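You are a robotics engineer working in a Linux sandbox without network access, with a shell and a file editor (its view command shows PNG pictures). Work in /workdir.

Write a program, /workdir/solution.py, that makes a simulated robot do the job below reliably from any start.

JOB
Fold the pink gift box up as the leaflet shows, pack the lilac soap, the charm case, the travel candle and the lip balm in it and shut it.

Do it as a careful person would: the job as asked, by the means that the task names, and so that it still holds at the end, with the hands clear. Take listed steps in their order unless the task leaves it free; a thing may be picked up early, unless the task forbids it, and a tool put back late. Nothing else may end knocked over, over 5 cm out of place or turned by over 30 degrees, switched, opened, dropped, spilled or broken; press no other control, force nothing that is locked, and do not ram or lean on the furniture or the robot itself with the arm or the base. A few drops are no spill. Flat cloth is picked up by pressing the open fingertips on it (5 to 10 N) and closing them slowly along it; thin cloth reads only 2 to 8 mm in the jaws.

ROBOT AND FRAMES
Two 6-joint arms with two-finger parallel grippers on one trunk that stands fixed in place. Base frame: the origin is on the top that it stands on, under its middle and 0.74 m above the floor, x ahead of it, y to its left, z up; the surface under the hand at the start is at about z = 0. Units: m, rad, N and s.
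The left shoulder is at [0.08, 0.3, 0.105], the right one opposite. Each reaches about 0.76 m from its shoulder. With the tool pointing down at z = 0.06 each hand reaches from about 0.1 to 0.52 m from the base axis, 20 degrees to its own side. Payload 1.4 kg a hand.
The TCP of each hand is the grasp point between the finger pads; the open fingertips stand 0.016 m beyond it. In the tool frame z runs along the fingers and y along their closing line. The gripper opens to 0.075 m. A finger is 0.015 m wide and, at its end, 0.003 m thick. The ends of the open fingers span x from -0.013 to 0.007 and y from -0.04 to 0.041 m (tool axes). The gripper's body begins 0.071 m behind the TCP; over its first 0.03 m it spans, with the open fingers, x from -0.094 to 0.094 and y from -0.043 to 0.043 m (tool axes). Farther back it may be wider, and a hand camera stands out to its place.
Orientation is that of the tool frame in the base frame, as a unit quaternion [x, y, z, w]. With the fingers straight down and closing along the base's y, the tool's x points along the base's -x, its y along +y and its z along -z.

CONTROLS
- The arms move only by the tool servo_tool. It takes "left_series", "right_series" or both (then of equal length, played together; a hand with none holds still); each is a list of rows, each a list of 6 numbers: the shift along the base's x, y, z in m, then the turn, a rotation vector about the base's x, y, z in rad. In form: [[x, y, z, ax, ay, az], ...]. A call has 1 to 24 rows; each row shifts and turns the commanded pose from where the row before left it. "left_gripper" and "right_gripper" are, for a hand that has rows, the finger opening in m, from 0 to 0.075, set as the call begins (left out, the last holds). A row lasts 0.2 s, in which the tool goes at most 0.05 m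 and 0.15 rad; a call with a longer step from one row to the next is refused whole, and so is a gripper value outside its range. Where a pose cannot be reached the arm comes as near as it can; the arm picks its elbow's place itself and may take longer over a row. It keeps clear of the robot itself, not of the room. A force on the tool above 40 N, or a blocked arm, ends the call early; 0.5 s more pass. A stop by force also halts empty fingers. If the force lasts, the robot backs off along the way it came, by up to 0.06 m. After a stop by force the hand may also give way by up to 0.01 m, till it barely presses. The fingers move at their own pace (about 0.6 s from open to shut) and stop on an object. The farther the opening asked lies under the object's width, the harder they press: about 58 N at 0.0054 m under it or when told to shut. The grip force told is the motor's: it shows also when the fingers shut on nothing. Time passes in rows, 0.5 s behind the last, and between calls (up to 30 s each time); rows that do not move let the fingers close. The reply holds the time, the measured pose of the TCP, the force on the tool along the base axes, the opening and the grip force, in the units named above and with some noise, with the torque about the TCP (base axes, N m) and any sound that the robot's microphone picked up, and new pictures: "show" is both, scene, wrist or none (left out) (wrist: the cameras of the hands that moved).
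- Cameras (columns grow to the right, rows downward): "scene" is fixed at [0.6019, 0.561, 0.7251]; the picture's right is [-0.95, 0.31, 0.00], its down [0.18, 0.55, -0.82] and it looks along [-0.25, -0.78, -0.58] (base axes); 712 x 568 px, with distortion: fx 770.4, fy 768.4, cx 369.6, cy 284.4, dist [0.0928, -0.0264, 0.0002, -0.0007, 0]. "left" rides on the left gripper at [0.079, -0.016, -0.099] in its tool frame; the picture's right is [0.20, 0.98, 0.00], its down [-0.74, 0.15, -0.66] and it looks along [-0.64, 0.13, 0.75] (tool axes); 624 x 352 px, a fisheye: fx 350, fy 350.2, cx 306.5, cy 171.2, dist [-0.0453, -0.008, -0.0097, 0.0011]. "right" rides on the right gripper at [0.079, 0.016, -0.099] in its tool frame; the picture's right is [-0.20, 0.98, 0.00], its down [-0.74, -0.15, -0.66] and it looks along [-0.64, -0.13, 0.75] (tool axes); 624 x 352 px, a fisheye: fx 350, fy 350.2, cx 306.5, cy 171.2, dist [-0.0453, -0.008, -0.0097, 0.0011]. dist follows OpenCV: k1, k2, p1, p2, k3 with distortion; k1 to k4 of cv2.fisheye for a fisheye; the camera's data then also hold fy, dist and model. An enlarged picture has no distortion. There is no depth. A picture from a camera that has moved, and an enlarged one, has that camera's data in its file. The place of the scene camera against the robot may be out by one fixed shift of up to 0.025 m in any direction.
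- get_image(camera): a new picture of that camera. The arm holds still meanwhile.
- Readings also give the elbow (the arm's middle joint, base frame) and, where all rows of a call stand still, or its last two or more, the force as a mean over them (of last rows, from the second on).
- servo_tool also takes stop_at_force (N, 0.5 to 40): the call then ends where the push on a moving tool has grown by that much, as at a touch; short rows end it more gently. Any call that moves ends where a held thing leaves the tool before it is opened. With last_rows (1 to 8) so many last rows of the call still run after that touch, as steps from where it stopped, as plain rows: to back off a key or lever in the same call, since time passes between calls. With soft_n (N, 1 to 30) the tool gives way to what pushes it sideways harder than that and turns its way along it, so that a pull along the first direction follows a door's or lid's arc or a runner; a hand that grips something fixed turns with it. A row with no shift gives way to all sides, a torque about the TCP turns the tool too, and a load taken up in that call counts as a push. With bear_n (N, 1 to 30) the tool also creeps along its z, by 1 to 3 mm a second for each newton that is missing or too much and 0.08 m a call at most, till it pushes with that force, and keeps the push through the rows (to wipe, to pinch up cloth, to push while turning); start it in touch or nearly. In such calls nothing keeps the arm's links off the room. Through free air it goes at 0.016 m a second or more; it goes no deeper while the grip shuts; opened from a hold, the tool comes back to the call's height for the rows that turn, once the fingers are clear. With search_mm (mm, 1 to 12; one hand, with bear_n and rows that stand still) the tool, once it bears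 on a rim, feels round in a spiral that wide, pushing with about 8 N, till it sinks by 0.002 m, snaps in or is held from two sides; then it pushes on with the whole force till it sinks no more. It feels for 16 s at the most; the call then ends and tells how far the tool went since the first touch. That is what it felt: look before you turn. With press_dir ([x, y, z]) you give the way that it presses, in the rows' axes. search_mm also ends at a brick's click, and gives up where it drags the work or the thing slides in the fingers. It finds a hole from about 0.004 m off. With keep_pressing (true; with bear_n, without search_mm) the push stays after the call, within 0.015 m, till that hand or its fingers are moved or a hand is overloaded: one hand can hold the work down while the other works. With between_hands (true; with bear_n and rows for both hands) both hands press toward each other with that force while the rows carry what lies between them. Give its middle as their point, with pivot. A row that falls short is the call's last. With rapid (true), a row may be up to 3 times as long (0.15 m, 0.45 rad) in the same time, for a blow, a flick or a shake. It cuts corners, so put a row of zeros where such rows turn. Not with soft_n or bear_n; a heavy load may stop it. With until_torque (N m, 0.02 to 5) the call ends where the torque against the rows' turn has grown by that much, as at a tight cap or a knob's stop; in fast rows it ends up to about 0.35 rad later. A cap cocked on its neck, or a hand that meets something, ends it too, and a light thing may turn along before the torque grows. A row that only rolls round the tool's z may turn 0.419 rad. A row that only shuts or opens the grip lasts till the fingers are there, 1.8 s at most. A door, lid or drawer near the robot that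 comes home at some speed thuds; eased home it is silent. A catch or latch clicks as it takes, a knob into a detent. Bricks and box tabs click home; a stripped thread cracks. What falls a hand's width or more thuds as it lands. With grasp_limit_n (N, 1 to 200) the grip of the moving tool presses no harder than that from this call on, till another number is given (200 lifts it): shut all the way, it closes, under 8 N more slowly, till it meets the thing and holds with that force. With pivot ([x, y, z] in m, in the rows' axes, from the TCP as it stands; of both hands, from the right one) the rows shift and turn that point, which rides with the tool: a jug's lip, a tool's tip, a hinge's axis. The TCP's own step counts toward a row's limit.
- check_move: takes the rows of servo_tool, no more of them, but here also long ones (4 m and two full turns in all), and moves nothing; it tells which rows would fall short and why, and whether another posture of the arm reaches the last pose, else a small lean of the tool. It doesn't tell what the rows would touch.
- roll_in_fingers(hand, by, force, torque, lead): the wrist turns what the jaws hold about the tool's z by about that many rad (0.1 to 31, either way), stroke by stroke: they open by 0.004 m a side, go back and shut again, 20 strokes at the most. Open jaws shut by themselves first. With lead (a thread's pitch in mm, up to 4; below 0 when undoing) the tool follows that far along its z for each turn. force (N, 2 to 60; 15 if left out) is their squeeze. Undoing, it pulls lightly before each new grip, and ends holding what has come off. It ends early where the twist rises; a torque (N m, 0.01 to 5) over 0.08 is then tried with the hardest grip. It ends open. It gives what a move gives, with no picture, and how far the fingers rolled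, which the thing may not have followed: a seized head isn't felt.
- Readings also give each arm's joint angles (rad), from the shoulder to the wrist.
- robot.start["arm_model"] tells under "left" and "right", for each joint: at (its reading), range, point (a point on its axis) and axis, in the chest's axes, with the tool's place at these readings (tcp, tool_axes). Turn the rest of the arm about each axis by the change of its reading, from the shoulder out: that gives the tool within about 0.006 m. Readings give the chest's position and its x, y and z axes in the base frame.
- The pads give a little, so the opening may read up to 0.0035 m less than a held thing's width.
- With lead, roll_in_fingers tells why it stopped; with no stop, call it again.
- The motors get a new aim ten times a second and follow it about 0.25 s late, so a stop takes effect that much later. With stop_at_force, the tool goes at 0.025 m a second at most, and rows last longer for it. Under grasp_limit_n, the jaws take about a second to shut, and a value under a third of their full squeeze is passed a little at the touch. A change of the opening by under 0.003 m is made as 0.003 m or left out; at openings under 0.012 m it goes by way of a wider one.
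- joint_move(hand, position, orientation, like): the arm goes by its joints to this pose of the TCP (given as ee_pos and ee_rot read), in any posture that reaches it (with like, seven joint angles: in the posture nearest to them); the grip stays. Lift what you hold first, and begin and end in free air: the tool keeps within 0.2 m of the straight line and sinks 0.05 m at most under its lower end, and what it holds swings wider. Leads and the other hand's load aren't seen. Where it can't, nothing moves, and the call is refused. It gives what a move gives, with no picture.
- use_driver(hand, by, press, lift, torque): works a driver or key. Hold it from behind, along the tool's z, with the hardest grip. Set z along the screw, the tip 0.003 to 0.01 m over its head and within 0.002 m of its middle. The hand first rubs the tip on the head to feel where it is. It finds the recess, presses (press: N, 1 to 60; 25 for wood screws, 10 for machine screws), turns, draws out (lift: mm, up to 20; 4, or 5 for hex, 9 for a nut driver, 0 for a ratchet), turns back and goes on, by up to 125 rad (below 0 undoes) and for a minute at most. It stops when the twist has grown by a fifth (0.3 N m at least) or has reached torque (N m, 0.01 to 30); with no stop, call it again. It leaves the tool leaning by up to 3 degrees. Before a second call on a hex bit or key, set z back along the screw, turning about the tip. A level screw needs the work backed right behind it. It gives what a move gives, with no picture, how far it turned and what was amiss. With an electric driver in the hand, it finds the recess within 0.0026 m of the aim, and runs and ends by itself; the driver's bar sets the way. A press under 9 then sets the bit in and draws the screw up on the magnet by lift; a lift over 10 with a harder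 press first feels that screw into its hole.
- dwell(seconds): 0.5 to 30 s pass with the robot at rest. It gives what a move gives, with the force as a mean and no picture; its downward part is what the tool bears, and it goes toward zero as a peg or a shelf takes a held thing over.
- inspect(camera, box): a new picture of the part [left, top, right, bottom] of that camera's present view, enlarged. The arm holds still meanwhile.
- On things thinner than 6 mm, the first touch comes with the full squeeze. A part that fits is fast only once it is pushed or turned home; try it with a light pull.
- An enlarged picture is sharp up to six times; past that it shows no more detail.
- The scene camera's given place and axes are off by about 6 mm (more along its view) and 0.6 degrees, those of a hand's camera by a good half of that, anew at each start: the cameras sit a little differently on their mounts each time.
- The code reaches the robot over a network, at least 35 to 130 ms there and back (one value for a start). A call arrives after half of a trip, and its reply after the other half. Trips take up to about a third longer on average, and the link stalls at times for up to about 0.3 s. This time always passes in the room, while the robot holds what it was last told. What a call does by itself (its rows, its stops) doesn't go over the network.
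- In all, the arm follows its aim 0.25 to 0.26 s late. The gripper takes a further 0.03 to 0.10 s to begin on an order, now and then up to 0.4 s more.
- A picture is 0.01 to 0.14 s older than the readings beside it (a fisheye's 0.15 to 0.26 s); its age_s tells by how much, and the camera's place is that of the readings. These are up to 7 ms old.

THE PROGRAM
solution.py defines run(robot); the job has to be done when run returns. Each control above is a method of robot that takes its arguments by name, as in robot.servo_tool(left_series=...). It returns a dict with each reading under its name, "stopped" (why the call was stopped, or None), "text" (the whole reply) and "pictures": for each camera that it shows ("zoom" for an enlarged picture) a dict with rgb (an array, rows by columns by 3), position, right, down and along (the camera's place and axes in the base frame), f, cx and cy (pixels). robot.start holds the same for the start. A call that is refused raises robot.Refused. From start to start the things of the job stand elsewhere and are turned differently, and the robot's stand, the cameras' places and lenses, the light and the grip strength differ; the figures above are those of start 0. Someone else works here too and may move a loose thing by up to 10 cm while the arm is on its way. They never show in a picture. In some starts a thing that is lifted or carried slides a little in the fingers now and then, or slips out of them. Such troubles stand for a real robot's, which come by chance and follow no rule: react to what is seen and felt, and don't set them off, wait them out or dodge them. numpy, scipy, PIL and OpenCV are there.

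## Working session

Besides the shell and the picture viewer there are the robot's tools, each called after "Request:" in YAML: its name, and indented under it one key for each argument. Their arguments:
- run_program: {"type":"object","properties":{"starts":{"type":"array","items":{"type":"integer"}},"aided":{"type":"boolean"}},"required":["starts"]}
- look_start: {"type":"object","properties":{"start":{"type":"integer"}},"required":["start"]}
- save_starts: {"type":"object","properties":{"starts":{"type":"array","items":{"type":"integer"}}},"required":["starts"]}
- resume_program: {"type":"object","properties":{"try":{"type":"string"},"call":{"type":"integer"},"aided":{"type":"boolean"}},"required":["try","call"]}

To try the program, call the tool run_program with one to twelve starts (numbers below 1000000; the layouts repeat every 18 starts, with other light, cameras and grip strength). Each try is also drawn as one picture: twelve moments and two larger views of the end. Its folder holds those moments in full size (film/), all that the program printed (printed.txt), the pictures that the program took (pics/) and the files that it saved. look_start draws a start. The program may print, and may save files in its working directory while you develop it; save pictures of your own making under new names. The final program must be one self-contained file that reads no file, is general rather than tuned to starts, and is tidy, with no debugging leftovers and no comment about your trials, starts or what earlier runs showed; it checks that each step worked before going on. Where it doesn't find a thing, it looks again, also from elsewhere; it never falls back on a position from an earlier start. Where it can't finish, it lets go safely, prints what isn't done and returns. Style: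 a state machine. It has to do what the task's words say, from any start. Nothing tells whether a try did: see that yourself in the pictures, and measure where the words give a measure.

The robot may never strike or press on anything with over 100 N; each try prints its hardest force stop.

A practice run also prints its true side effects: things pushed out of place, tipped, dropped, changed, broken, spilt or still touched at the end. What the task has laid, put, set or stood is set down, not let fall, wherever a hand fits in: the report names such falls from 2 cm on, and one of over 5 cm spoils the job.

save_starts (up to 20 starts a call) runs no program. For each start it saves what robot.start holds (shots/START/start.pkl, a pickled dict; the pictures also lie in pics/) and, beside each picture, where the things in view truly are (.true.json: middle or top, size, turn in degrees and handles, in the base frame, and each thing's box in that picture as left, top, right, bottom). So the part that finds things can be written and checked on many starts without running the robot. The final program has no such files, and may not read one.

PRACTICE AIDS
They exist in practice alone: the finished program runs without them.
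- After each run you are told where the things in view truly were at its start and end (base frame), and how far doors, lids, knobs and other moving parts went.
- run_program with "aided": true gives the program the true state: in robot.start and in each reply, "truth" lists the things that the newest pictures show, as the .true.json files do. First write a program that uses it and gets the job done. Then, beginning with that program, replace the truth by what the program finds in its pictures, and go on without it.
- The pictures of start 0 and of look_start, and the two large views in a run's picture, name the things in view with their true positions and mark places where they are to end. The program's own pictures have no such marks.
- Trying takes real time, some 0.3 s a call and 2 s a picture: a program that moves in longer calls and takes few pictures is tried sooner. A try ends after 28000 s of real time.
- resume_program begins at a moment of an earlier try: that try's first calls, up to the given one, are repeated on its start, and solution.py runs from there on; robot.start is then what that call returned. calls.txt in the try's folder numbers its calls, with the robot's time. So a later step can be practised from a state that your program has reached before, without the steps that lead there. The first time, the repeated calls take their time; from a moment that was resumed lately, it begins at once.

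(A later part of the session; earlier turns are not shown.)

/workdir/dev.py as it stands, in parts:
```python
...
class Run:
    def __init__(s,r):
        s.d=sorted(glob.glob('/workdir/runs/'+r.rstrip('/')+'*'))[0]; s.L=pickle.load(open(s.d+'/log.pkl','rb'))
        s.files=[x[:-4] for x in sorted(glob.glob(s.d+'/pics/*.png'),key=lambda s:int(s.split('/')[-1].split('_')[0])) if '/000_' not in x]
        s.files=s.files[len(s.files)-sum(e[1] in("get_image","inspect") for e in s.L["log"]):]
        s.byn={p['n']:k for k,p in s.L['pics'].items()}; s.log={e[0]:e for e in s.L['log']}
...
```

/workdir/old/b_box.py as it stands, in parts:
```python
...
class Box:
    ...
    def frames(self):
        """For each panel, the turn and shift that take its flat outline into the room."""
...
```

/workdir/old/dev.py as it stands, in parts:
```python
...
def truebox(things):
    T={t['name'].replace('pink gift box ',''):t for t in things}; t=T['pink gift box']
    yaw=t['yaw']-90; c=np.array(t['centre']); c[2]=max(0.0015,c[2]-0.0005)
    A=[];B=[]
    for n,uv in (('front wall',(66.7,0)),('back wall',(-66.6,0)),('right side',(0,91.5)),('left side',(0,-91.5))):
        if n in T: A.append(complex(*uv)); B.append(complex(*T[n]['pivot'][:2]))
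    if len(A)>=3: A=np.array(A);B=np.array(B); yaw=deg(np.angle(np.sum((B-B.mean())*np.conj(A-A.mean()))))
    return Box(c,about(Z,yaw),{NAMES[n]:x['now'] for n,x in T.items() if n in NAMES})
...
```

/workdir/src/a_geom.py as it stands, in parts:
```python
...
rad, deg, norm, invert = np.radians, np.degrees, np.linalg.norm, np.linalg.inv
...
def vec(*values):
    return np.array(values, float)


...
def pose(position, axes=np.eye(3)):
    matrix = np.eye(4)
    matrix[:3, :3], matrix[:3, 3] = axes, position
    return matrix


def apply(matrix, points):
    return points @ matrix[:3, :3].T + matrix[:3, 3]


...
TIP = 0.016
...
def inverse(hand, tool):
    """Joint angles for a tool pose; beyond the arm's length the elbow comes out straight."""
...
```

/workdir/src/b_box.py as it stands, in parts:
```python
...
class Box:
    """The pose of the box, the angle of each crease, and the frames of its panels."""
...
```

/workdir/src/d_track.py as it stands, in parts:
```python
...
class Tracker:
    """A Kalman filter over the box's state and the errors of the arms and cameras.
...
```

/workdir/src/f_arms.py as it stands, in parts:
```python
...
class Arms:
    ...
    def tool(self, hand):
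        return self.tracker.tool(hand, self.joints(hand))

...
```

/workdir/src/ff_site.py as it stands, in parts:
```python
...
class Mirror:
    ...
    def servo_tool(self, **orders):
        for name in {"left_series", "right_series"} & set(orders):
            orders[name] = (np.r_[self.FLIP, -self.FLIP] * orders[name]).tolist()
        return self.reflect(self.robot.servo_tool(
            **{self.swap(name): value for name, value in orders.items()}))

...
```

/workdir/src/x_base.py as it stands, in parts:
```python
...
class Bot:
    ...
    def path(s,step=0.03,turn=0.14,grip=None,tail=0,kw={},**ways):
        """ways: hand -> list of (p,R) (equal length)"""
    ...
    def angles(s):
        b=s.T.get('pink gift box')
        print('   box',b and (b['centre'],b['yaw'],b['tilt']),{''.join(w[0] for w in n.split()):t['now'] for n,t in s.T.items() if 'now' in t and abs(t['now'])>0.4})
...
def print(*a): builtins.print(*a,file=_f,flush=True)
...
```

```bash
cd /workdir && cat tmp/ti.py; python3 tmp/ti.py 078_start22 078_start58 | cut -c1-220 | head -60; ./out 078 58 | grep -A40 "== raise_lid" | head -50 | cut -c1-150; ls runs | tail -25
```

```text
import sys; sys.path.insert(0,'/workdir')
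from dev import *
for r in sys.argv[1:]:
    R=Run(r)
    for n0,b in R.L['snaps']:
        d=pickle.loads(b)
        if d['state']!='tuck_in': continue
        t=Tracker(); t.errors=d['errors']; B=Box(*d['box']); T=Box(*d['true'])
        print(r,n0,'est-true in box frame',((invert(T.place)@B.place)[:3,3]*1e3).round(),{k:(round(B.angles[k]),round(T.angles[k])) for k in LID})
        for n,name,k,x in R.L['log']:
            if n0<n<n0+14 and name=='servo_tool':
                o=[]
                for h in HANDS:
                    q=inverse(h,pose(x[h+'_ee_pos'],Rotation.from_quat(x[h+'_ee_rot']).as_matrix())); tool=invert(B.place)@t.tool(h,q); w=x[h+'_grip_width']
                    tips=[apply(tool,vec(0,s*w/2,TIP)) for s in (1,-1)]
                    tip=max(tips,key=lambda p:p[0]) if h=='left' else tips[0]
                    o+=[h[0],(tip*1e3).round().astype(int).tolist(),'F',(B.place[:3,:3].T@x[h+'_wrist_force']).round().astype(int).tolist()]
                print(n,*o)
        break
078_start22 758 est-true in box frame [ 9.  3. -0.] {'back': (91, 91), 'lid': (55, 55), 'tuck': (38, 40)}
762 l [118, 1, 183] F [1, 0, -3] r [-4, 10, 142] F [0, -1, 0]
763 l [118, 1, 184] F [0, -1, -1] r [-127, 5, 273] F [1, -2, 0]
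764 l [33, 82, 231] F [3, 2, -3] r [-127, 5, 273] F [1, -1, 0]
767 l [33, 82, 232] F [2, 0, -1] r [-405, 214, 119] F [-2, -1, 1]
768 l [74, 16, 66] F [1, 0, 1] r [-405, 214, 119] F [-1, 0, 1]
769 l [78, 13, 58] F [0, -1, 1] r [-405, 214, 119] F [-2, 1, 1]
770 l [75, 4, 22] F [-1, 1, 2] r [-405, 214, 119] F [-2, 0, 1]
771 l [70, 4, 20] F [0, 1, 2] r [-405, 214, 119] F [-1, -1, 0]
078_start58 757 est-true in box frame [10.  3.  0.] {'back': (91, 91), 'lid': (55, 57), 'tuck': (39, 40)}
759 l [58, 3, 92] F [0, -1, 2] r [-3, 4, 87] F [-1, 1, 0]
760 l [58, 3, 91] F [0, -1, 3] r [-74, 3, 28] F [-2, -1, 0]
761 l [61, 2, 67] F [1, 1, 2] r [-73, 3, 29] F [-5, 0, 0]
762 l [50, 2, 63] F [4, 1, 1] r [-73, 4, 29] F [-7, -1, -2]
763 l [45, 2, 63] F [5, -1, 2] r [-73, 4, 29] F [-7, -1, -2]
764 l [40, 3, 56] F [4, 0, 2] r [-73, 4, 29] F [-5, -1, -1]
765 l [14, 5, 71] F [2, 1, 1] r [-68, 7, 29] F [-2, -1, 0]
766 l [2, 6, 80] F [1, -1, 6] r [-72, 6, 26] F [-2, -1, -1]
767 l [3, 8, 83] F [1, 0, 7] r [-72, 6, 26] F [0, 1, -2]
768 l [2, 9, 83] F [-2, 1, 10] r [-72, 6, 26] F [-1, 0, -2]
769 l [0, 9, 81] F [-3, 0, 11] r [-73, 5, 25] F [-5, 0, -2]
770 l [-7, 9, 85] F [3, -1, 1] r [-73, 5, 25] F [-1, 1, -1]
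== raise_lid 739 t1153 (249,-71,2) h115 ba=16 tu=42 be+85 w+90 be-86 w-89
  . look 747 r q0.63 -7 +5 +1.5
== tuck_in 757 t1186 (252,-82,2) h119 ba=91 li=57 tu=40 be+90 w+90 be-86 w-89
  . look 758 l q0.45 -5 +3 +1.4
  . look 778 lr q0.49 -6 +4 +1.0 tu 40/56
== check_lid 778 t1210 (245,-69,2) h119 ba=49 li=38 tu=56 be+86 w+90 be-88 w-89
== raise_lid 778 t1210 (245,-69,2) h119 ba=49 li=38 tu=56 be+86 w+90 be-88 w-89
  . look 786 r q0.33 -6 +4 +1.3 tu 40/56
== tuck_in 794 t1244 (249,-78,2) h119 ba=90 li=59 tu=56 be+90 w+90 be-86 w-89
  . look 795 l q0.44 -5 +5 +0.9 tu 40/56
  . look 815 lr q0.53 -6 +4 +1.0
== check_lid 815 t1268 (240,-65,2) h119 ba=50 li=38 tu=62 be+86 w+90 be-88 w-89
== raise_lid 815 t1268 (240,-65,2) h119 ba=50 li=38 tu=62 be+86 w+90 be-88 w-89
  . look 823 r q0.41 -7 +4 +1.6
== tuck_in 831 t1301 (245,-77,2) h119 ba=90 li=60 tu=62 be+90 w+90 be-86 w-89
  . look 832 l q0.52 -3 +3 +1.8 tu 71/62
  . look 852 lr q0.46 -5 +3 +1.2
== check_lid 852 t1325 (237,-67,2) h119 ba=51 li=39 tu=65 be+86 w+90 be-88 w-89
== raise_lid 852 t1325 (237,-67,2) h119 ba=51 li=39 tu=65 be+86 w+90 be-88 w-89
  . look 860 r q0.40 -6 +3 +1.3 in 94/103
== tuck_in 868 t1358 (245,-79,2) h119 ba=90 li=59 tu=65 be+90 w+90 be-86 w-89
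  . look 869 l q0.48 -4 +4 +1.4 to 86/76
  . look 889 lr q0.49 -4 +3 +1.2 to 86/76
== check_lid 889 t1382 (235,-66,2) h119 ba=50 li=39 tu=68 be+86 w+90 be-88 w-89
== raise_lid 889 t1382 (235,-66,2) h119 ba=50 li=39 tu=68 be+86 w+90 be-88 w-89
  . look 897 r q0.42 -5 +2 +1.3 to 86/76 in 94/104
== tuck_in 905 t1414 (245,-80,2) h119 ba=90 li=59 tu=67 be+90 w+90 be-86 w-89
  . look 906 l q0.48 -5 +4 +1.1 to 86/75 in 94/104
  . look 926 lr q0.53 -4 +3 +1.2 to 86/75 in 94/104
== check_lid 926 t1439 (234,-65,2) h119 ba=50 li=38 tu=69 be+86 w+90 be-88 w-89
== raise_lid 926 t1439 (234,-65,2) h119 ba=50 li=38 tu=69 be+86 w+90 be-88 w-89
  . look 935 r q0.38 -6 +4 +1.3 to 86/76 in 94/105
== tuck_in 943 t1472 (244,-79,2) h119 ba=90 li=60 tu=69 be+90 w+90 be-86 w-89
  . look 944 l q0.47 -4 +3 +1.4 to 86/75 in 94/104
  . look 964 lr q0.48 -4 +2 +1.0 to 86/75 in 94/104
== check_lid 964 t1497 (234,-66,2) h119 ba=50 li=38 tu=70 be+86 w+90 be-88 w-89
== raise_lid 964 t1497 (234,-66,2) h119 ba=50 li=38 tu=70 be+86 w+90 be-88 w-89
  . look 972 r q0.40 -5 +4 +2.7 to 86/75 in 94/105
== tuck_in 980 t1530 (245,-81,2) h119 ba=90 li=60 tu=70 be+90 w+90 be-86 w-89
  . look 981 l q0.46 -3 +4 +1.1 to 86/74 in 94/104
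  . look 1001 lr q0.50 -4 +2 +0.9 to 86/74 in 94/104
== check_lid 1001 t1554 (235,-66,2) h119 ba=51 li=38 tu=72 be+86 w+90 be-87 w-89
== raise_lid 1001 t1554 (235,-66,2) h119 ba=51 li=38 tu=72 be+86 w+90 be-87 w-89
  . look 1009 r q0.36 -5 +2 +1.3 to 86/74 in 94/106
== tuck_in 1017 t1587 (243,-81,2) h119 to=74 ba=90 li=59 tu=71 be+90 w+90 be-86 w-89
  . look 1018 l q0.51 -3 +4 +1.0 to 86/74 in 94/105
  . look 1038 lr q0.50 -4 +2 +1.2 to 86/74 in 94/105
== check_lid 1038 t1611 (233,-67,2) h120 to=74 ba=51 li=38 tu=72 be+86 w+90 be-87 w-89
== raise_lid 1038 t1611 (233,-67,2) h120 to=74 ba=51 li=38 tu=72 be+86 w+90 be-87 w-89
  . look 1047 r q0.37 -4 +2 +1.3 to 86/74 in 94/106
076_start56
076_start58
076_start74
076_start76
076_start92
076_start94
077_start10
077_start17
077_start20
077_start22
077_start38
077_start40
077_start54
077_start56
077_start58
077_start74
077_start94
078_start22
078_start40
078_start58
078_start64
078_start71
078_start78
078_start92
078_start94
```

```bash
cd /workdir && python3 tmp/ti.py 078_start64 077_start20 | cut -c1-220; python3 tmp/tb.py 078_start58 757 772 | cut -c1-200; cat tmp/tb.py
```

```text
078_start64 562 est-true in box frame [ 0. -1.  0.] {'back': (91, 91), 'lid': (55, 53), 'tuck': (40, 42)}
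564 l [55, -2, 98] F [1, -1, 4] r [-3, 3, 86] F [-1, 1, 0]
565 l [55, -2, 97] F [0, -2, 2] r [-74, 7, 32] F [-2, 1, 0]
566 l [58, -2, 74] F [3, -1, 3] r [-72, 7, 33] F [-4, 1, 0]
567 l [48, -1, 70] F [5, -1, 4] r [-72, 7, 33] F [-5, 2, 0]
568 l [48, -2, 61] F [4, -1, 3] r [-72, 7, 33] F [-4, 1, -1]
569 l [49, -2, 48] F [4, -1, 1] r [-72, 7, 33] F [-3, 1, 0]
570 l [49, -2, 46] F [5, 0, 1] r [-72, 7, 33] F [-5, 2, 0]
571 l [53, -2, 49] F [6, 2, 2] r [-72, 7, 33] F [-3, 3, 1]
572 l [55, -3, 53] F [0, 0, 2] r [-72, 6, 33] F [0, 0, 0]
573 l [60, -4, 53] F [-1, 0, 2] r [-72, 6, 33] F [0, 0, -1]
574 l [62, -4, 46] F [-1, 0, 4] r [-72, 6, 33] F [-1, 0, 0]
575 l [61, -3, 91] F [1, 1, -1] r [-72, 6, 33] F [0, -1, 0]
077_start20 849 est-true in box frame [-3. -6. -0.] {'back': (90, 91), 'lid': (59, 58), 'tuck': (40, 42)}
850 l [64, 1, 87] F [1, 1, 2] r [0, 7, 83] F [-2, -1, 0]
851 l [64, 1, 87] F [2, 0, 2] r [-72, 2, 31] F [-2, -1, -1]
852 l [66, 1, 68] F [1, 0, 3] r [-70, 2, 31] F [-4, -2, -1]
853 l [54, 2, 66] F [4, 1, 1] r [-70, 1, 32] F [-5, 0, 0]
854 l [51, 2, 64] F [5, 0, 2] r [-70, 1, 32] F [-6, 0, -1]
855 l [53, 2, 47] F [6, -1, -1] r [-70, 2, 31] F [-4, 1, 0]
856 l [52, 1, 48] F [6, 0, 0] r [-70, 2, 31] F [-5, 0, 0]
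857 l [55, 1, 52] F [7, 0, 3] r [-71, 1, 30] F [-3, -1, 0]
858 l [60, 1, 54] F [1, 1, 1] r [-71, 1, 31] F [0, 0, 0]
859 l [60, 1, 54] F [-2, 0, 2] r [-71, 2, 31] F [1, 0, 0]
860 l [65, 1, 47] F [-3, 1, 5] r [-71, 2, 31] F [1, 0, -1]
861 l [67, 2, 89] F [1, 0, -2] r [-71, 2, 31] F [0, 0, 0]
862 l [66, 2, 89] F [0, 0, -1] r [-72, 3, 31] F [1, 0, 2]
757 raise_lid/lead l[177, 16, 158] w0 F[0, -1, -1] (252,-82,2) h119 ba=91 li=57 tu=40 be+90 w+90 be-86 w-89 
759 tuck_in l[212, -50, 133] w40 F[1, 0, 2] (252,-82,2) h119 ba=89 li=63 tu=56 be+90 w+90 be-86 w-89 
760 tuck_in r[284, -158, 36] w0 F[2, -1, 0] (252,-82,2) h119 ba=90 li=63 tu=56 be+90 w+90 be-90 w-89 
761 tuck_in l[210, -44, 110] w40 F[-2, 0, 2] r[283, -156, 36] w0 F[2, -4, 0] (252,-82,2) h119 ba=90 li=72 tu=67 be+90 w+90 be-90 w-89 
762 tuck_in l[214, -51, 108] w40 F[-3, 3, 1] r[283, -156, 36] w0 F[4, -5, -2] (252,-81,2) h119 ba=90 li=71 tu=99 be+90 w+90 be-90 w-89 
763 tuck_in l[214, -54, 109] w40 F[-1, 4, 2] r[283, -156, 36] w0 F[4, -6, -2] (251,-81,2) h119 ba=89 li=71 tu=111 be+89 w+90 be-90 w-89 
764 tuck_in l[217, -60, 101] w40 F[-2, 4, 2] r[283, -156, 36] w0 F[3, -4, -1] (251,-80,2) h119 ba=88 li=66 tu=102 be+89 w+90 be-89 w-89 
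765 tuck_in l[232, -91, 112] w40 F[-2, 2, 1] r[278, -154, 36] w0 F[2, -1, 0] (247,-73,2) h119 ba=82 li=51 tu=58 be+89 w+90 be-89 w-89 
766 tuck_in l[240, -106, 117] w41 F[0, 1, 6] r[280, -157, 33] w0 F[2, -1, -1] (246,-73,2) h119 ba=74 li=50 tu=60 be+88 w+90 be-88 w-89 
767 tuck_in l[240, -109, 118] w42 F[0, 1, 7] r[281, -157, 33] w0 F[0, -1, -2] (246,-72,2) h119 ba=73 li=48 tu=58 be+88 w+90 be-88 w-89 
768 tuck_in l[239, -109, 118] w41 F[0, -2, 10] r[281, -157, 33] w0 F[0, 0, -2] (246,-72,2) h119 ba=72 li=48 tu=59 be+88 w+90 be-88 w-89 
769 tuck_in l[240, -111, 116] w41 F[1, -2, 11] r[281, -157, 32] w0 F[2, -4, -2] (246,-72,2) h119 ba=68 li=52 tu=59 be+88 w+90 be-88 w-89 
770 tuck_in/rise l[243, -116, 121] w39 F[0, 3, 1] (245,-71,2) h119 ba=68 li=51 tu=62 be+87 w+90 be-88 w-89 stopped in row 4 (left hand): the held thing left the tool; 
771 rise l[241, -110, 166] w39 F[0, 2, -1] r[282, -157, 35] w0 F[0, 0, -1] (245,-69,2) h119 ba=67 li=42 tu=56 be+87 w+90 be-88 w-89 
772 tuck_in/release r[283, -157, 35] w0 F[0, 0, 0] (245,-69,2) h119 ba=67 li=42 tu=56 be+87 w+90 be-88 w-89 
import sys; sys.path.insert(0,'/workdir')
from dev import *
R=Run(sys.argv[1]); b=None
for n,name,k,x in R.L['log']:
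    if x.get('truth'): b=truebox(x['truth'],b)
    if int(sys.argv[2])<=n<=int(sys.argv[3]) and name=='servo_tool':
        w='/'.join(f for f,_ in x['where'][-3:] if f not in('play','step','work','run'))
        print(n,w,*['%s%s w%.0f F%s'%(h[0],np.round(np.array(x[h+'_ee_pos'])*1e3).astype(int).tolist(),x[h+'_grip_width']*1e3,np.round(x[h+'_wrist_force']).astype(int).tolist()) for h in HANDS if h+'_series' in k],boxstr(b),(x['stopped'] or '')[:60])
```

```bash
cd /workdir && cat src/f_arms.py
```

```text
# ---------------------------------------------------------------- arm motion

HAND_HULL = np.array([(0, -0.04, TIP), (0, 0.04, TIP), (-0.095, -0.05, -0.055),
                      (-0.095, 0.05, -0.055), (0.01, -0.06, -0.06), (0.01, 0.06, -0.06),
                      (0.1, 0, -0.08)])
FULL_SQUEEZE = 200


class Arms:
    """Moves the arms along paths of joint readings, made from true poses."""

    def __init__(self, robot, tracker, fences):
        self.robot, self.tracker, self.fences = robot, tracker, fences
        self.reply = robot.dwell(seconds=0.5)
        self.aim = {hand: self.joints(hand) for hand in HANDS}
        self.squeeze = dict.fromkeys(HANDS, FULL_SQUEEZE)
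        self.clicks = 0

    def joints(self, hand):
        axes = Rotation.from_quat(self.reply[hand + "_ee_rot"]).as_matrix()
        return inverse(hand, pose(self.reply[hand + "_ee_pos"], axes))

    def tool(self, hand):
        return self.tracker.tool(hand, self.joints(hand))

    def width(self, hand):
        return self.reply[hand + "_grip_width"]

    def ease(self, hand, *tools):
        """How freely the arm takes the worst of these poses; below 0, it cannot."""
        postures = [self.tracker.joints(hand, tool) for tool in tools]
        least = min(slack(q) for q in postures)
        if least < 0:
            return least
        return min(least, *(8 * room(hand, q, self.fences) for q in postures))

    def nearest(self, hand, tool):
        """Joint aims for a pose; where the wrist is at its end, the tool leans to get there."""
        for _ in range(40):
            ideal = self.tracker.joints(hand, tool)
            if ideal[2] > 0.38:
                break
            tool = pose(0.004 * unit((shoulder(hand) - tool[:3, 3]) * (1, 1, 0))) @ tool
        q = bounded(ideal)
        for _ in range(2 * np.any(q[3:] != ideal[3:])):
            spins = forward(hand, q)[1][:, :3]
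            slope = spins[:3] + np.cross(spins[3:].T, tool[:3, 3]).T
            miss = (tool - self.tracker.tool(hand, q))[:3, 3]
            q[:3] += np.linalg.solve(slope.T @ slope + 0.003 * np.eye(3), slope.T @ miss)
        return bounded(q)

    def passing(self, hand, tool):
        """Joint aims for a pose on the way, moved aside if the mast or the own arm is too near."""
        def spare(tool):
            return room(hand, self.nearest(hand, tool), self.fences[:1])

        for _ in range(5):
            if spare(tool) < 0.025:
                tool = max((pose(0.012 * way) @ tool for way in (ORIGIN, X, Y, -Y, Z)), key=spare)
        return self.nearest(hand, tool)

    def solve(self, hand, tool, force=ORIGIN, torque=ORIGIN):
        """Joint aims for a pose, set beyond it so that the soft joints push with a force."""
        if slack(self.tracker.joints(hand, tool)) < -0.12:
            raise Trouble("a hand cannot reach its goal")
        q = self.nearest(hand, tool)
        wrench = np.r_[force, np.cross(apply(tool, TIP * Z), force) + torque]
        return q + wrench @ forward(hand, q)[1] / JOINT_STIFFNESS

    def play(self, paths, grips=None, pace=0.03, rest=0, may_slip=False, squeeze=FULL_SQUEEZE):
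        """Runs paths of joint aims, the hands in step, at `pace` metres a row at most.

        With `may_slip`, the move goes on to its end when card leaves the jaws.
        """
        rows = {hand: [] for hand in paths}
        for i in range(max(len(path) for path in paths.values())):
            legs = {hand: (self.aim[hand], bounded(path[min(i, len(path) - 1)]))
                    for hand, path in paths.items()}
            amount = max(self.rows_needed(hand, *leg, pace) for hand, leg in legs.items())
            for hand, (start, end) in legs.items():
                rows[hand] += self.steps(hand, start, end, amount).tolist()
                self.aim[hand] = end
        orders = {hand + "_gripper": float(width) for hand, width in (grips or {}).items()}
        if any(self.squeeze[hand] != squeeze for hand in grips or ()):
            orders["grasp_limit_n"] = squeeze
            self.squeeze.update(dict.fromkeys(paths, squeeze))
        rows = {hand + "_series": part + [[0.0] * 6] * rest for hand, part in rows.items()}
        for i in range(0, max(len(part) for part in rows.values()), 24):
            self.reply = self.robot.servo_tool(
                **{key: part[i:i + 24] for key, part in rows.items()}, **orders)
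            self.clicks += (self.reply.get("heard") or "").count("click")
            orders = {}
            if self.reply["stopped"] or "out of reach" in self.reply["text"]:
                ends = {hand: [q] for hand, q in self.aim.items()}
                self.aim = {hand: self.joints(hand) for hand in HANDS}
                reason = self.reply["stopped"] or "an arm fell short of its path"
                if may_slip and "left the tool" in reason:
                    return self.play(ends, grips, pace, rest, may_slip, squeeze)
                raise Trouble(reason)

    @staticmethod
    def steps(hand, start, end, amount):
        tools = [forward(hand, start + share * (end - start))[0] for share in (0, *shares(amount))]
        return np.array([difference(a, b) for a, b in zip(tools, tools[1:])])

    def rows_needed(self, hand, start, end, pace):
        steps = self.steps(hand, start, end, np.abs(end - start).sum() / 0.15)
        return len(steps) * max(norm(steps[:, :3], axis=1).max() / pace,
                                norm(steps[:, 3:], axis=1).max() / 0.147)

    def line(self, hand, tool):
        """Joint aims along the straight way from where the tool is to a pose."""
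        start = self.tool(hand)
        step = difference(start, tool)
        return [self.solve(hand, blend(start, tool, share))
                for share in shares(max(norm(step[:3]) / 0.055, norm(step[3:]) / 0.28))]

    def move(self, hand, tool, grip=None, pace=0.02, rest=0):
        self.play({hand: self.line(hand, tool)}, None if grip is None else {hand: grip}, pace, rest)

    def grip(self, grips):
        self.play({hand: [self.aim[hand]] for hand in grips}, grips, may_slip=True)

    def settle(self, goals):
        """Makes up for the joints' friction, so that the tools come to rest at their goals."""
        for _ in range(2):
            if all(norm(difference(self.tool(hand), tool)[:3]) < 0.002
                   for hand, tool in goals.items()):
                return
            self.play({hand: [self.aim[hand] + np.clip(self.solve(hand, tool) - self.joints(hand),
                                                       -0.03, 0.03)]
                       for hand, tool in goals.items()})

    def lower(self, hand, tool):
        """Lowers the tool over a pose until it rests on something; gives its height over it."""
        start, lag = (self.tool(hand) - tool)[2, 3], 0
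        for goal, trail in ((0.65 * start, 0.02), (0.2 * start, 0.012), (-0.009, 0.012)):
            self.play({hand: [self.solve(hand, pose(goal * Z) @ tool) + lag]},
                      pace=0.013 if goal > 0 else 0.005)
            height = (self.tool(hand) - tool)[2, 3]
            lag = np.clip(self.aim[hand] - self.joints(hand), -0.01, 0.01)
            if height > goal + trail:
                break
        self.play({hand: [self.joints(hand)]})
        return height

    def route(self, hand, end, height):
        """Joint aims up, across and down to a posture, the hand keeping above a height."""
        start, path = self.joints(hand), []
        for share in (0, *shares(np.abs(end - start).max() / 0.42)):
            tool = self.tracker.tool(hand, start + share * (end - start))
            lack = max(0.0, height - apply(tool, HAND_HULL)[:, 2].min())
            if 0 < share < 1:
                path.append(self.passing(hand, pose(lack * Z) @ tool))
            elif lack:
                path.append(self.nearest(hand, pose(lack * Z) @ tool))
        return path + [end]

    def travel(self, goals, grips=None, height=0.08, rest=0):
        self.play({hand: self.route(hand, self.solve(hand, tool), height)
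                   for hand, tool in goals.items()}, grips, 0.048, rest)
```

```bash
cd /workdir && cat > tmp/tj.py <<'EOF'
import sys; sys.path.insert(0,'/workdir')
from dev import *
for r in sys.argv[1:]:
  for d in sorted(glob.glob('/workdir/runs/'+r+'*')):
    try: R=Run(d.split('/')[-1])
    except Exception: continue
    sn=[(n0,pickle.loads(b)) for n0,b in R.L['snaps']]
    cnt=sum(s['state']=='tuck_in' for _,s in sn)
    for n0,s in sn:
        if s['state']!='tuck_in': continue
        lk=[l for l in R.L['looks'] if l['n']==n0+1]
        t=Tracker(); t.errors=s['errors']; B=Box(*s['box']); b=None; o=[]
        for n,name,k,x in R.L['log']:
            if x.get('truth'): b=truebox(x['truth'],b)
            if name!='servo_tool' or not n0-3<n<n0+8: continue
            h='left'; q=inverse(h,pose(x[h+'_ee_pos'],Rotation.from_quat(x[h+'_ee_rot']).as_matrix())); tool=t.tool(h,q); w=x[h+'_grip_width']
            tips=[apply(tool,vec(0,s_*w/2,TIP)) for s_ in (1,-1)]
            tip=max(tips,key=lambda p:apply(invert(B.place),p)[0])
            if n in (n0-2,n0-1): o.append('e%.0f t%.0f F%.0f |'%(apply(invert(B.place),tip)[0]*1e3,apply(invert(b.place),tip)[0]*1e3,(B.place[:3,:3].T@x[h+'_wrist_force'])[0]))
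            elif n>n0 and 'left_series' in k and x['where'][-2][0]=='tuck_in':
                p=apply(invert(b.frames['tuck']),tip)*1e3; o.append('%.0f/%.0f(%.0f,%.0f)'%(b.angles['back']+b.angles['lid']-90,b.angles['tuck'],-232.3-p[0],p[2]))
        print(d[-11:].replace('start',''),cnt,*o)
        break
EOF
python3 tmp/tj.py 073 076 077 078 | cut -c1-200
```

```text
073_72 2 e72 t69 F1 | e117 t114 F0 |
073_73 1 e72 t79 F1 | e117 t124 F1 | 60/59(27,-9) 69/68(25,-10) 68/93(21,-10) 72/98(20,-10) 78/100(19,-9) 80/100(18,-8)
073_75 1 e72 t71 F0 | e116 t114 F1 | 61/56(18,-4) 70/68(18,-3) 69/95(17,-1) 74/100(17,-1) 79/101(17,-1) 80/101(17,-1)
073_77 1 e72 t68 F0 | e118 t114 F0 | 60/56(15,-3) 70/65(15,-2) 69/93(15,0) 74/98(15,1) 80/98(15,1) 81/99(15,2)
073_79 1 e70 t65 F1 | e115 t110 F0 | 59/59(18,1) 67/69(20,3) 67/94(22,5) 70/99(23,5) 76/100(23,4) 77/99(23,5)
073_81 1 e71 t76 F0 | e114 t119 F-0 | 56/60(28,-5) 66/72(27,-6) 65/98(25,-6) 69/102(24,-6) 75/102(23,-6) 76/104(23,-5)
073_84 2 e71 t65 F1 | e115 t110 F0 |
076_38 1 e73 t68 F1 | e122 t117 F1 | 62/46(12,-3) 73/57(11,-1) 76/72(11,1) 76/71(11,1) 76/71(12,2) 76/70(12,2)
076_92 1 e71 t67 F0 | e119 t115 F1 | 62/48(14,-0) 73/59(15,1) 73/89(16,3) 74/95(17,4) 81/96(18,4) 81/92(17,4)
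077_10 1 e71 t70 F1 | e116 t115 F1 | 60/59(22,-3) 67/67(22,-3) 67/89(21,-1) 71/95(21,-1) 77/96(21,-1) 78/97(21,-0)
077_17 1 e72 t66 F0 | e118 t111 F0 | 61/58(15,-1) 69/68(16,1) 68/97(17,3) 72/101(18,4) 78/102(19,4) 80/102(18,5)
077_20 1 e71 t68 F0 | e121 t118 F1 | 65/54(19,-1) 72/64(19,-0) 70/94(19,2) 70/104(20,2) 78/104(20,2) 78/103(20,3)
077_22 6 e70 t74 F0 | e119 t124 F2 | 67/64(35,-5) 68/77(33,-6) 62/112(31,-5) 60/119(31,-6) 53/60(20,46) 43/61(13,61)
077_38 1 e73 t67 F-1 | e121 t115 F1 | 68/52(15,-1) 75/59(15,-1) 72/88(15,2) 74/98(16,2) 81/100(16,3) 82/96(16,3)
077_40 2 e71 t75 F1 | e119 t123 F2 | 61/38(53,-21) 3/38(30,130) 5/38(21,108) 5/38(19,109) 4/38(8,119) 4/38(-0,116)
077_54 1 e70 t70 F0 | e113 t113 F1 | 60/58(22,-1) 67/74(22,-1) 66/100(23,-0) 69/104(23,-0) 76/105(23,0) 77/106(23,1)
077_56 1 e71 t68 F1 | e121 t118 F1 | 70/50(19,0) 74/57(15,0) 73/84(15,2) 74/93(16,2) 81/94(16,2) 81/92(17,3)
077_58 10 e70 t76 F-0 | e120 t126 F1 | 66/53(26,-5) 72/63(24,-5) 71/96(21,-6) 70/108(21,-5) 66/103(40,2) 45/103(50,25)
077_74 1 e73 t68 F1 | e122 t117 F1 | 68/52(17,-1) 74/62(16,-0) 73/93(17,2) 73/102(18,3) 81/102(18,2) 80/102(18,3)
077_94 12 e72 t75 F1 | e122 t126 F2 | 67/64(36,-4) 68/76(34,-5) 60/111(32,-5) 60/117(32,-5) 52/59(19,47) 43/59(12,61)
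078_22 12 e66 t74 F0 | e66 t75 F1 |
078_58 12 e66 t75 F1 | e66 t75 F1 | 62/56(27,-5) 72/67(24,-6) 71/99(21,-6) 70/111(21,-6) 64/102(41,5)
078_64 1 e69 t69 F1 | e69 t70 F1 | 60/57(19,-3) 69/67(19,-2) 69/98(19,-1) 72/102(19,-1) 79/103(19,-0)
078_71 1 e69 t65 F0 | e69 t65 F2 | 61/59(18,1) 68/70(19,3) 67/96(21,4) 71/101(22,4) 77/101(22,4)
078_78 1 e72 t68 F2 | e72 t68 F1 | 60/60(22,-2) 67/70(21,-1) 66/97(21,1) 70/100(22,1) 76/100(22,1)
```

```bash
cd /workdir && ./out 078 22 | grep -A34 -m1 "== raise_lid" | cut -c1-150; cat src/z_dev.py | head -75
```

```text
== raise_lid 740 t1218 (250,-72,2) h120 ba=16 tu=42 be+86 w+87 be-85 w-90
  . look 748 r q0.55 -7 +5 +0.9
== tuck_in 758 t1252 (251,-76,2) h120 ba=91 li=55 tu=40 be+90 w+87 be-85 w-90
  . look 759 l q0.28 +75 +49 +0.7 li 64/55
== recover 759 t1252 (251,-76,2) h120 ba=91 li=55 tu=40 be+90 w+87 be-85 w-90
!! TROUBLE the lid is not over the box ['tuck_in', 'lid_angle']
   759  (251,-76,2) h120 ba=91 li=55 tu=40 be+90 w+87 be-85 w-90 | w 0.0 0.0 F [0, 1, -2] [1, 0, 1]
  . look 766 lr q0.59 -5 +3 +0.7
== check_lid 766 t1260 (245,-71,2) h119 ba=47 li=28 tu=40 be+87 w+87 be-85 w-90
== raise_lid 766 t1260 (245,-71,2) h119 ba=47 li=28 tu=40 be+87 w+87 be-85 w-90
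  . look 774 r q0.56 -7 +5 +1.2
== tuck_in 782 t1294 (246,-73,2) h119 ba=91 li=58 tu=40 be+90 w+87 be-87 w-90
  . look 783 l q0.45 -3 +4 +1.1
  . look 803 lr q0.48 -6 +4 +1.2
== check_lid 803 t1320 (240,-65,2) h120 ba=51 li=40 tu=56 be+87 w+87 be-88 w-90
== raise_lid 803 t1320 (240,-65,2) h120 ba=51 li=40 tu=56 be+87 w+87 be-88 w-90
  . look 811 r q0.44 -6 +3 +1.1
== tuck_in 819 t1354 (245,-76,2) h119 ba=90 li=60 tu=55 be+90 w+87 be-87 w-90
  . look 820 l q0.45 -4 +3 +1.1 to 86/77
  . look 840 lr q0.54 -6 +3 +1.1 to 86/77
== check_lid 840 t1380 (237,-65,2) h120 ba=51 li=40 tu=60 be+87 w+87 be-87 w-90
== raise_lid 840 t1380 (237,-65,2) h120 ba=51 li=40 tu=60 be+87 w+87 be-87 w-90
  . look 848 r q0.44 -6 +3 +1.0 to 86/77 in 94/104
== tuck_in 856 t1415 (245,-77,2) h119 ba=90 li=60 tu=60 be+90 w+87 be-87 w-90
  . look 857 l q0.45 -3 +3 +1.8 to 86/76 in 94/103
  . look 877 lr q0.50 -6 +1 +1.1 to 86/76 in 94/103
== check_lid 877 t1441 (237,-66,2) h120 ba=51 li=40 tu=65 be+87 w+87 be-87 w-90
== raise_lid 877 t1441 (237,-66,2) h120 ba=51 li=40 tu=65 be+87 w+87 be-87 w-90
  . look 885 r q0.45 -7 +3 +1.1 to 86/76 in 94/104
== tuck_in 893 t1475 (245,-79,2) h119 ba=90 li=60 tu=64 be+90 w+87 be-87 w-90
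  . look 894 l q0.49 -3 +3 +1.3 to 86/75 in 94/104
  . look 914 lr q0.50 -5 +1 +1.1 to 86/75 in 94/104
== check_lid 914 t1502 (236,-66,2) h119 ba=50 li=40 tu=67 be+87 w+87 be-87 w-90
== raise_lid 914 t1502 (236,-66,2) h119 ba=50 li=40 tu=67 be+87 w+87 be-87 w-90
  . look 923 r q0.46 -6 +1 +1.1 to 86/76 in 94/105
import zlib,builtins,pickle,base64,traceback,time
_f=open('out.txt','w')
def say(*a): builtins.print(*a,file=_f,flush=True)
class Spy:
    def __init__(s,r): s.r=r; s.start=r.start; s.Refused=r.Refused; s.n=0; s.log=[]; s.true=None; s.T={}; s.clock=0; s.see(r.start); s.npic=0
    def see(s,r):
        if r.get('truth'):
            s.true=truebox(r['truth'],s.true); s.T.update({t['name']:t for t in r['truth']})
        s.clock=r.get('clock',s.clock)
    def __getattr__(s,name):
        def call(**k):
            r=getattr(s.r,name)(**k); s.n+=1; s.see(r); s.npic+=name in('get_image','inspect')
            s.log.append((s.n,name,k,{'where':[(f.name,f.lineno) for f in traceback.extract_stack() if f.filename==run.__code__.co_filename][:-1],**{a:b for a,b in r.items() if a!='pictures'}}))
            if name in('servo_tool','dwell'):
                for l in r['text'].split('\n'):
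                    if not any(w in l[:22] for w in ('clock','ee_pos','ee_rot','wrist_force','moment','grip_width','grasp_force','joint angles','elbow:','chest','joints allow','mean force','stops so far','stopped in')): say('  >>',s.n,l[-120:])
            return r
        return call
def plain(b): return b and (b.place,b.angles)
def gap(b,t):
    d=difference(t.place,b.place); return '%+.0f %+.0f %+.1f'%(d[0]*1e3,d[1]*1e3,deg(d[5]))+''.join(' %s %.0f/%.0f'%(SHORT[n],b.angles[n],t.angles[n]) for n in CREASES if abs(b.angles[n]-t.angles[n])>9)
class Dev(Job):
    def __init__(s,robot,site):
        super().__init__(robot,site); s.looks=[]; s.snaps=[]; s.scene=None; s.pics={}; t=s.tracker; observe=t.observe
        def watched(views,span,swing):
            s.looks.append(dict(n=s.robot.n,pics=[v.number for v in views],span=span,swing=swing,loose=set(t.loose),guess=plain(t.box),true=plain(s.robot.true),errors=t.errors.copy(),spread=t.spread.copy(),state=s.state))
            q=observe(views,span,swing); s.looks[-1].update(q=q,found=plain(t.box))
            if s.robot.true: say('  . look',s.robot.n,''.join(v.name[0] for v in views),'q%.2f'%q,gap(t.box,s.robot.true))
            return q
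        t.observe=watched
    def picture(s,c):
        v=super().picture(c); v.number=s.robot.npic-1; s.pics[v.number]=dict(n=s.robot.n,cam=c,joints=v.joints,balance=v.balance,camera=v.camera,T={n:t for n,t in s.robot.T.items() if n in GIFTS}); return v
    def note(s,tag=''):
        r=s.arms.reply
        say('  ',s.robot.n,tag,boxstr(s.robot.true),'| w %.1f %.1f'%(r['left_grip_width']*1e3,r['right_grip_width']*1e3),'F',*[np.round(r[h+'_wrist_force']).astype(int).tolist() for h in HANDS])
    def zoom(s,half=0.16,P=(0,0,0.02)):
        s.scene=s.scene or s.picture('scene'); P=apply((s.robot.true or s.box).place,vec(*P)); c=s.scene.project(P); w=half*s.scene.lens['f']/norm(P-s.scene.eye)
        b=[int(x) for x in (max(0,c[0]-w),max(0,c[1]-w*.8),min(712,c[0]+w),min(568,c[1]+w*.8))]
        if b[2]-b[0]>30 and b[3]-b[1]>30: s.robot.inspect(camera='scene',box=b)
    def gifterr(s,n):
        t=s.robot.T.get(n); return n[:5]+(' none' if n not in s.gifts else ' ?' if not t else ' %s'%np.round((s.gifts[n][:2,3]-t['centre'][:2])*1e3).astype(int).tolist())
    def note_gifts(s,views,names,in_box=False):
        super().note_gifts(views,names,in_box); say('  . gifts',*map(s.gifterr,names))
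    def carry(s,name,*a):
        super().carry(name,*a); say('  . put',s.gifterr(name),s.gifts.get(name,np.eye(4))[:2,3].round(2),s.robot.true and name in s.robot.T and ((apply(invert(s.robot.true.place),vec(*s.robot.T[name]['centre']))[:2]-SLOTS[name][:2])*1e3).round())
    def pick(s,view,name,lean,source):
        super().pick(view,name,lean,source); say('  . pick',view.name[0],lean,'level %.0f'%(s.load[3][2,3]*1e3))
    def snap(s):
        t=s.tracker
        s.snaps.append((s.robot.n,pickle.dumps({**{k:v for k,v in s.__dict__.items() if k not in('robot','tracker','arms','looks','snaps','scene','pics','trouble','views','site','overview')},'aim':dict(s.arms.aim),'clicks':s.arms.clicks,'locked':t.locked,'squeeze':dict(s.arms.squeeze),'fences':list(s.site.fences),'edge':s.site.edge,'depth':getattr(s.site,'depth',0),'errors':t.errors,'spread':t.spread,'box':plain(s.box),'true':plain(s.robot.true),'T':s.robot.T})))
    def step(s):
        s.snap()
        if s.state==LAST or s.robot.clock>float(OPT.get('until',1e9)): raise KeyboardInterrupt
        say('==',s.state,s.robot.n,'t%.0f'%s.robot.clock,boxstr(s.robot.true)); return super().step()
    def recover(s):
        say('!! TROUBLE',s.trouble,[f.name for f in traceback.extract_tb(s.trouble.__traceback__)][1:]); s.note(); s.zoom()
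        s.troubles=getattr(s,'troubles',0)+1
        if s.troubles>int(OPT.get('troubles',4)): raise KeyboardInterrupt
        return super().recover()
def run(robot):
    side=open_side(View("scene",robot.start["pictures"]["scene"])); spy=Spy(DevMirror(robot) if side=='left' else robot); j=Dev(spy,Corner() if side else Site()); globals()['JOB']=j
    if SNAP:
        _,n,b=min(SNAP,key=lambda x:abs(x[0]+0.6-spy.clock)); spy.n+=n; spy.log=[(spy.n,*spy.log[0][1:])]; say('resumed',n,spy.clock)
        d=pickle.loads(zlib.decompress(base64.b64decode(b))); d.pop('bounds',0); j.site.fences[:]=d.pop('fences',j.site.fences); j.site.edge=d.pop('edge'); j.site.depth=d.pop('depth',0); j.arms.aim=d.pop('aim'); j.arms.clicks=d.pop('clicks'); j.tracker.locked=d.pop('locked',{**LOCKED,'front':89.3} if j.arms.clicks else {}); j.arms.squeeze=d.pop('squeeze',dict.fromkeys(HANDS,0)); j.tracker.errors=d.pop('errors'); j.tracker.spread=d.pop('spread'); j.tracker.box=Box(*d.pop('box')); t=d.pop('true'); spy.true=t and Box(*t); spy.T=d.pop('T'); j.__dict__.update(d)
        j.state=FIRST or j.state; j.troubles=0
    try: j.work()
    except KeyboardInterrupt: pass
    except Exception: say('!! CRASH',traceback.format_exc(-4)[-900:])
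    j.snap(); say('== END',j.state,spy.n,'t%.0f'%spy.clock,boxstr(spy.true))
    try: j.zoom()
    finally: pickle.dump(dict(log=spy.log,looks=j.looks,snaps=j.snaps,pics=j.pics,side=side),open('log.pkl','wb'))
```

```bash
cd /workdir && sed -n 1,125p src/g_bench.py
```

```text
# ---------------------------------------------------------------- handling the box

def on(box, grip):
    return box.frames[grip[0]] @ grip[1]


def near(a, b, distance, angle):
    step = difference(a, b)
    return norm(step[:3]) < distance and norm(step[3:]) < rad(angle)


class Bench:
    """Looking at the box, holding it down, gripping its flaps and moving them."""

    def __init__(self, robot, site):
        self.robot, self.site, self.tracker = robot, site, Tracker()
        self.arms = Arms(robot, self.tracker, site.fences)
        self.grips, self.balance, self.rested, self.views = {}, {}, {}, []
        self.box_seen = False

    @property
    def box(self):
        return self.tracker.box

    def picture(self, camera):
        joints = self.arms.joints(camera) if camera in HANDS else None
        view = View(camera, self.robot.get_image(camera=camera)["pictures"][camera], joints,
                    self.balance.get(camera))
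        self.balance[camera] = view.balance
        self.tracker.correct(view)
        return view

    def glance(self, *hands, span=0.02, swing=6):
        """Fits the box to pictures from where the hands are; gives the pictures."""
        views = [self.picture(hand) for hand in hands]
        self.box_seen = self.tracker.observe(views, span, swing) > 0.25
        if not self.box_seen and len(views) > 1:
            self.tracker.locate(views + [self.picture("scene")])
            if self.tracker.observe(views, span, swing) < 0.25:
                raise Trouble("the box is not to be seen")
        return views

    def look(self):
        """Looks at the box from above with both hands' cameras."""
        self.pose_arms({hand: self.site.lookout(hand, self.box) for hand in HANDS})
        self.views = self.glance(*HANDS, span=0.12, swing=40)
        self.rested = self.box.angles

    def clearance(self):
        return max(0.06, self.box.corners()[:, 2].max() + 0.025)

    def pose_arms(self, postures):
        """Takes arms to their postures; one that is in the other's way goes first."""
        over = [hand for hand in postures if self.site.in_the_way(hand, self.arms.tool(hand))]
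        for group in (over, [hand for hand in postures if hand not in over]):
            paths = {hand: self.arms.route(hand, postures[hand], self.clearance())
                     for hand in group if norm(self.arms.aim[hand] - postures[hand]) > 0}
            if paths:
                self.arms.play(paths, dict.fromkeys(paths, OPEN), 0.048, rest=1)

    def make_way(self, hand):
        """Takes the other hand, if it is idle, out of this one's way."""
        if OTHER[hand] not in self.grips:
            self.pose_arms({OTHER[hand]: self.site.stand_by[OTHER[hand]]})

    def rise(self, *hands, height=0.05):
        """Takes the load off the hands and lifts them straight up."""
        tools = {hand: self.arms.tool(hand) for hand in hands}
        self.arms.play({hand: [self.arms.nearest(hand, pose(share * height * Z) @ tool)
                               for share in (0, 0.5, 1)] for hand, tool in tools.items()},
                       may_slip=True)

    def drag(self, spots, place):
        """Slides the blank to a place under shut fingers."""
        tilt, swing = (-12, 165) if len(spots) > 1 else (10, 105)
        axes = {hand: tool_axes(about(X, tilt * s) @ -Z, about(Z, swing * s) @ X, 10)
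                for hand, s in HANDS.items()}
        self.rub(spots, place, lambda hand, box: axes[hand], 0, 6)

    def twirl(self, hand, spot, place):
        """Slides and turns the blank to a place under one hand's open fingers."""
        halfway = blend(self.box.place, place, 0.5)
        inward = shoulder(hand) - apply(halfway @ invert(self.box.place), spot)
        axes = halfway[:3, :3].T @ tool_axes(-Z, inward, 10)
        self.rub({hand: spot}, place, lambda _, box: box.place[:3, :3] @ axes, 0.07, 9)

    def rub(self, spots, place, axes, opening, force):
        """Presses fingertips on spots of the blank and moves them as it is to move."""
        def pressing(hand, point, box=self.box):
            return fingertip(point, axes(hand, box))

        self.arms.travel({hand: pressing(hand, spot + 0.025 * Z) for hand, spot in spots.items()},
                         dict.fromkeys(spots, opening), self.clearance())
        stages, paths = [self.box] + self.box.stages(self.box.placed(place)), {}
        for hand, spot in spots.items():
            spot = spot + self.arms.lower(hand, pressing(hand, spot)) * Z
            points = [apply(box.place @ invert(self.box.place), spot) for box in stages]
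            paths[hand] = [
                self.arms.solve(hand, pressing(hand, end, box),
                                force * (0.55 * (end - start) / (norm(end - start) + 1e-3) - Z))
                for start, end, box in zip([spot] + points, points, stages)]
        self.tracker.expect(stages[-1])
        self.arms.play(paths, pace=0.018)
        self.rise(*spots, height=0.03)

    def reachable(self, hand, grip, box, angles, margin):
        """The box with the gripped flap at the first of these angles that the hand can follow."""
        for angle in angles:
            if self.arms.ease(hand, on(box.folded({grip[0]: angle}), grip)) > margin:
                return box.folded({grip[0]: angle})
        raise Trouble(f"the {grip[0]} is out of reach")

    def slide_on(self, grips, shape, run_in=0.04, sink=0.0):
        """Slides open jaws over the edges of low flaps, as they lie in `shape`."""
        tools = {hand: pose(-sink * Z) @ on(shape, grip) for hand, grip in grips.items()}
        ready = {hand: pose(run_in * shape.place[:3, :3] @ PANELS[grips[hand][0]].outward) @ tool
                 for hand, tool in tools.items()}
        self.arms.travel(ready, dict.fromkeys(grips, 0.044), self.clearance())
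        self.arms.settle(ready)
        self.arms.play({hand: self.arms.line(hand, tool) for hand, tool in tools.items()},
                       pace=0.02)

    def take(self, hand, grip, opening=0.04, shape=None):
        """Grips a raised flap, coming along the fingers; the jaws turn it as it is in `shape`."""
        shape = shape or self.box
```

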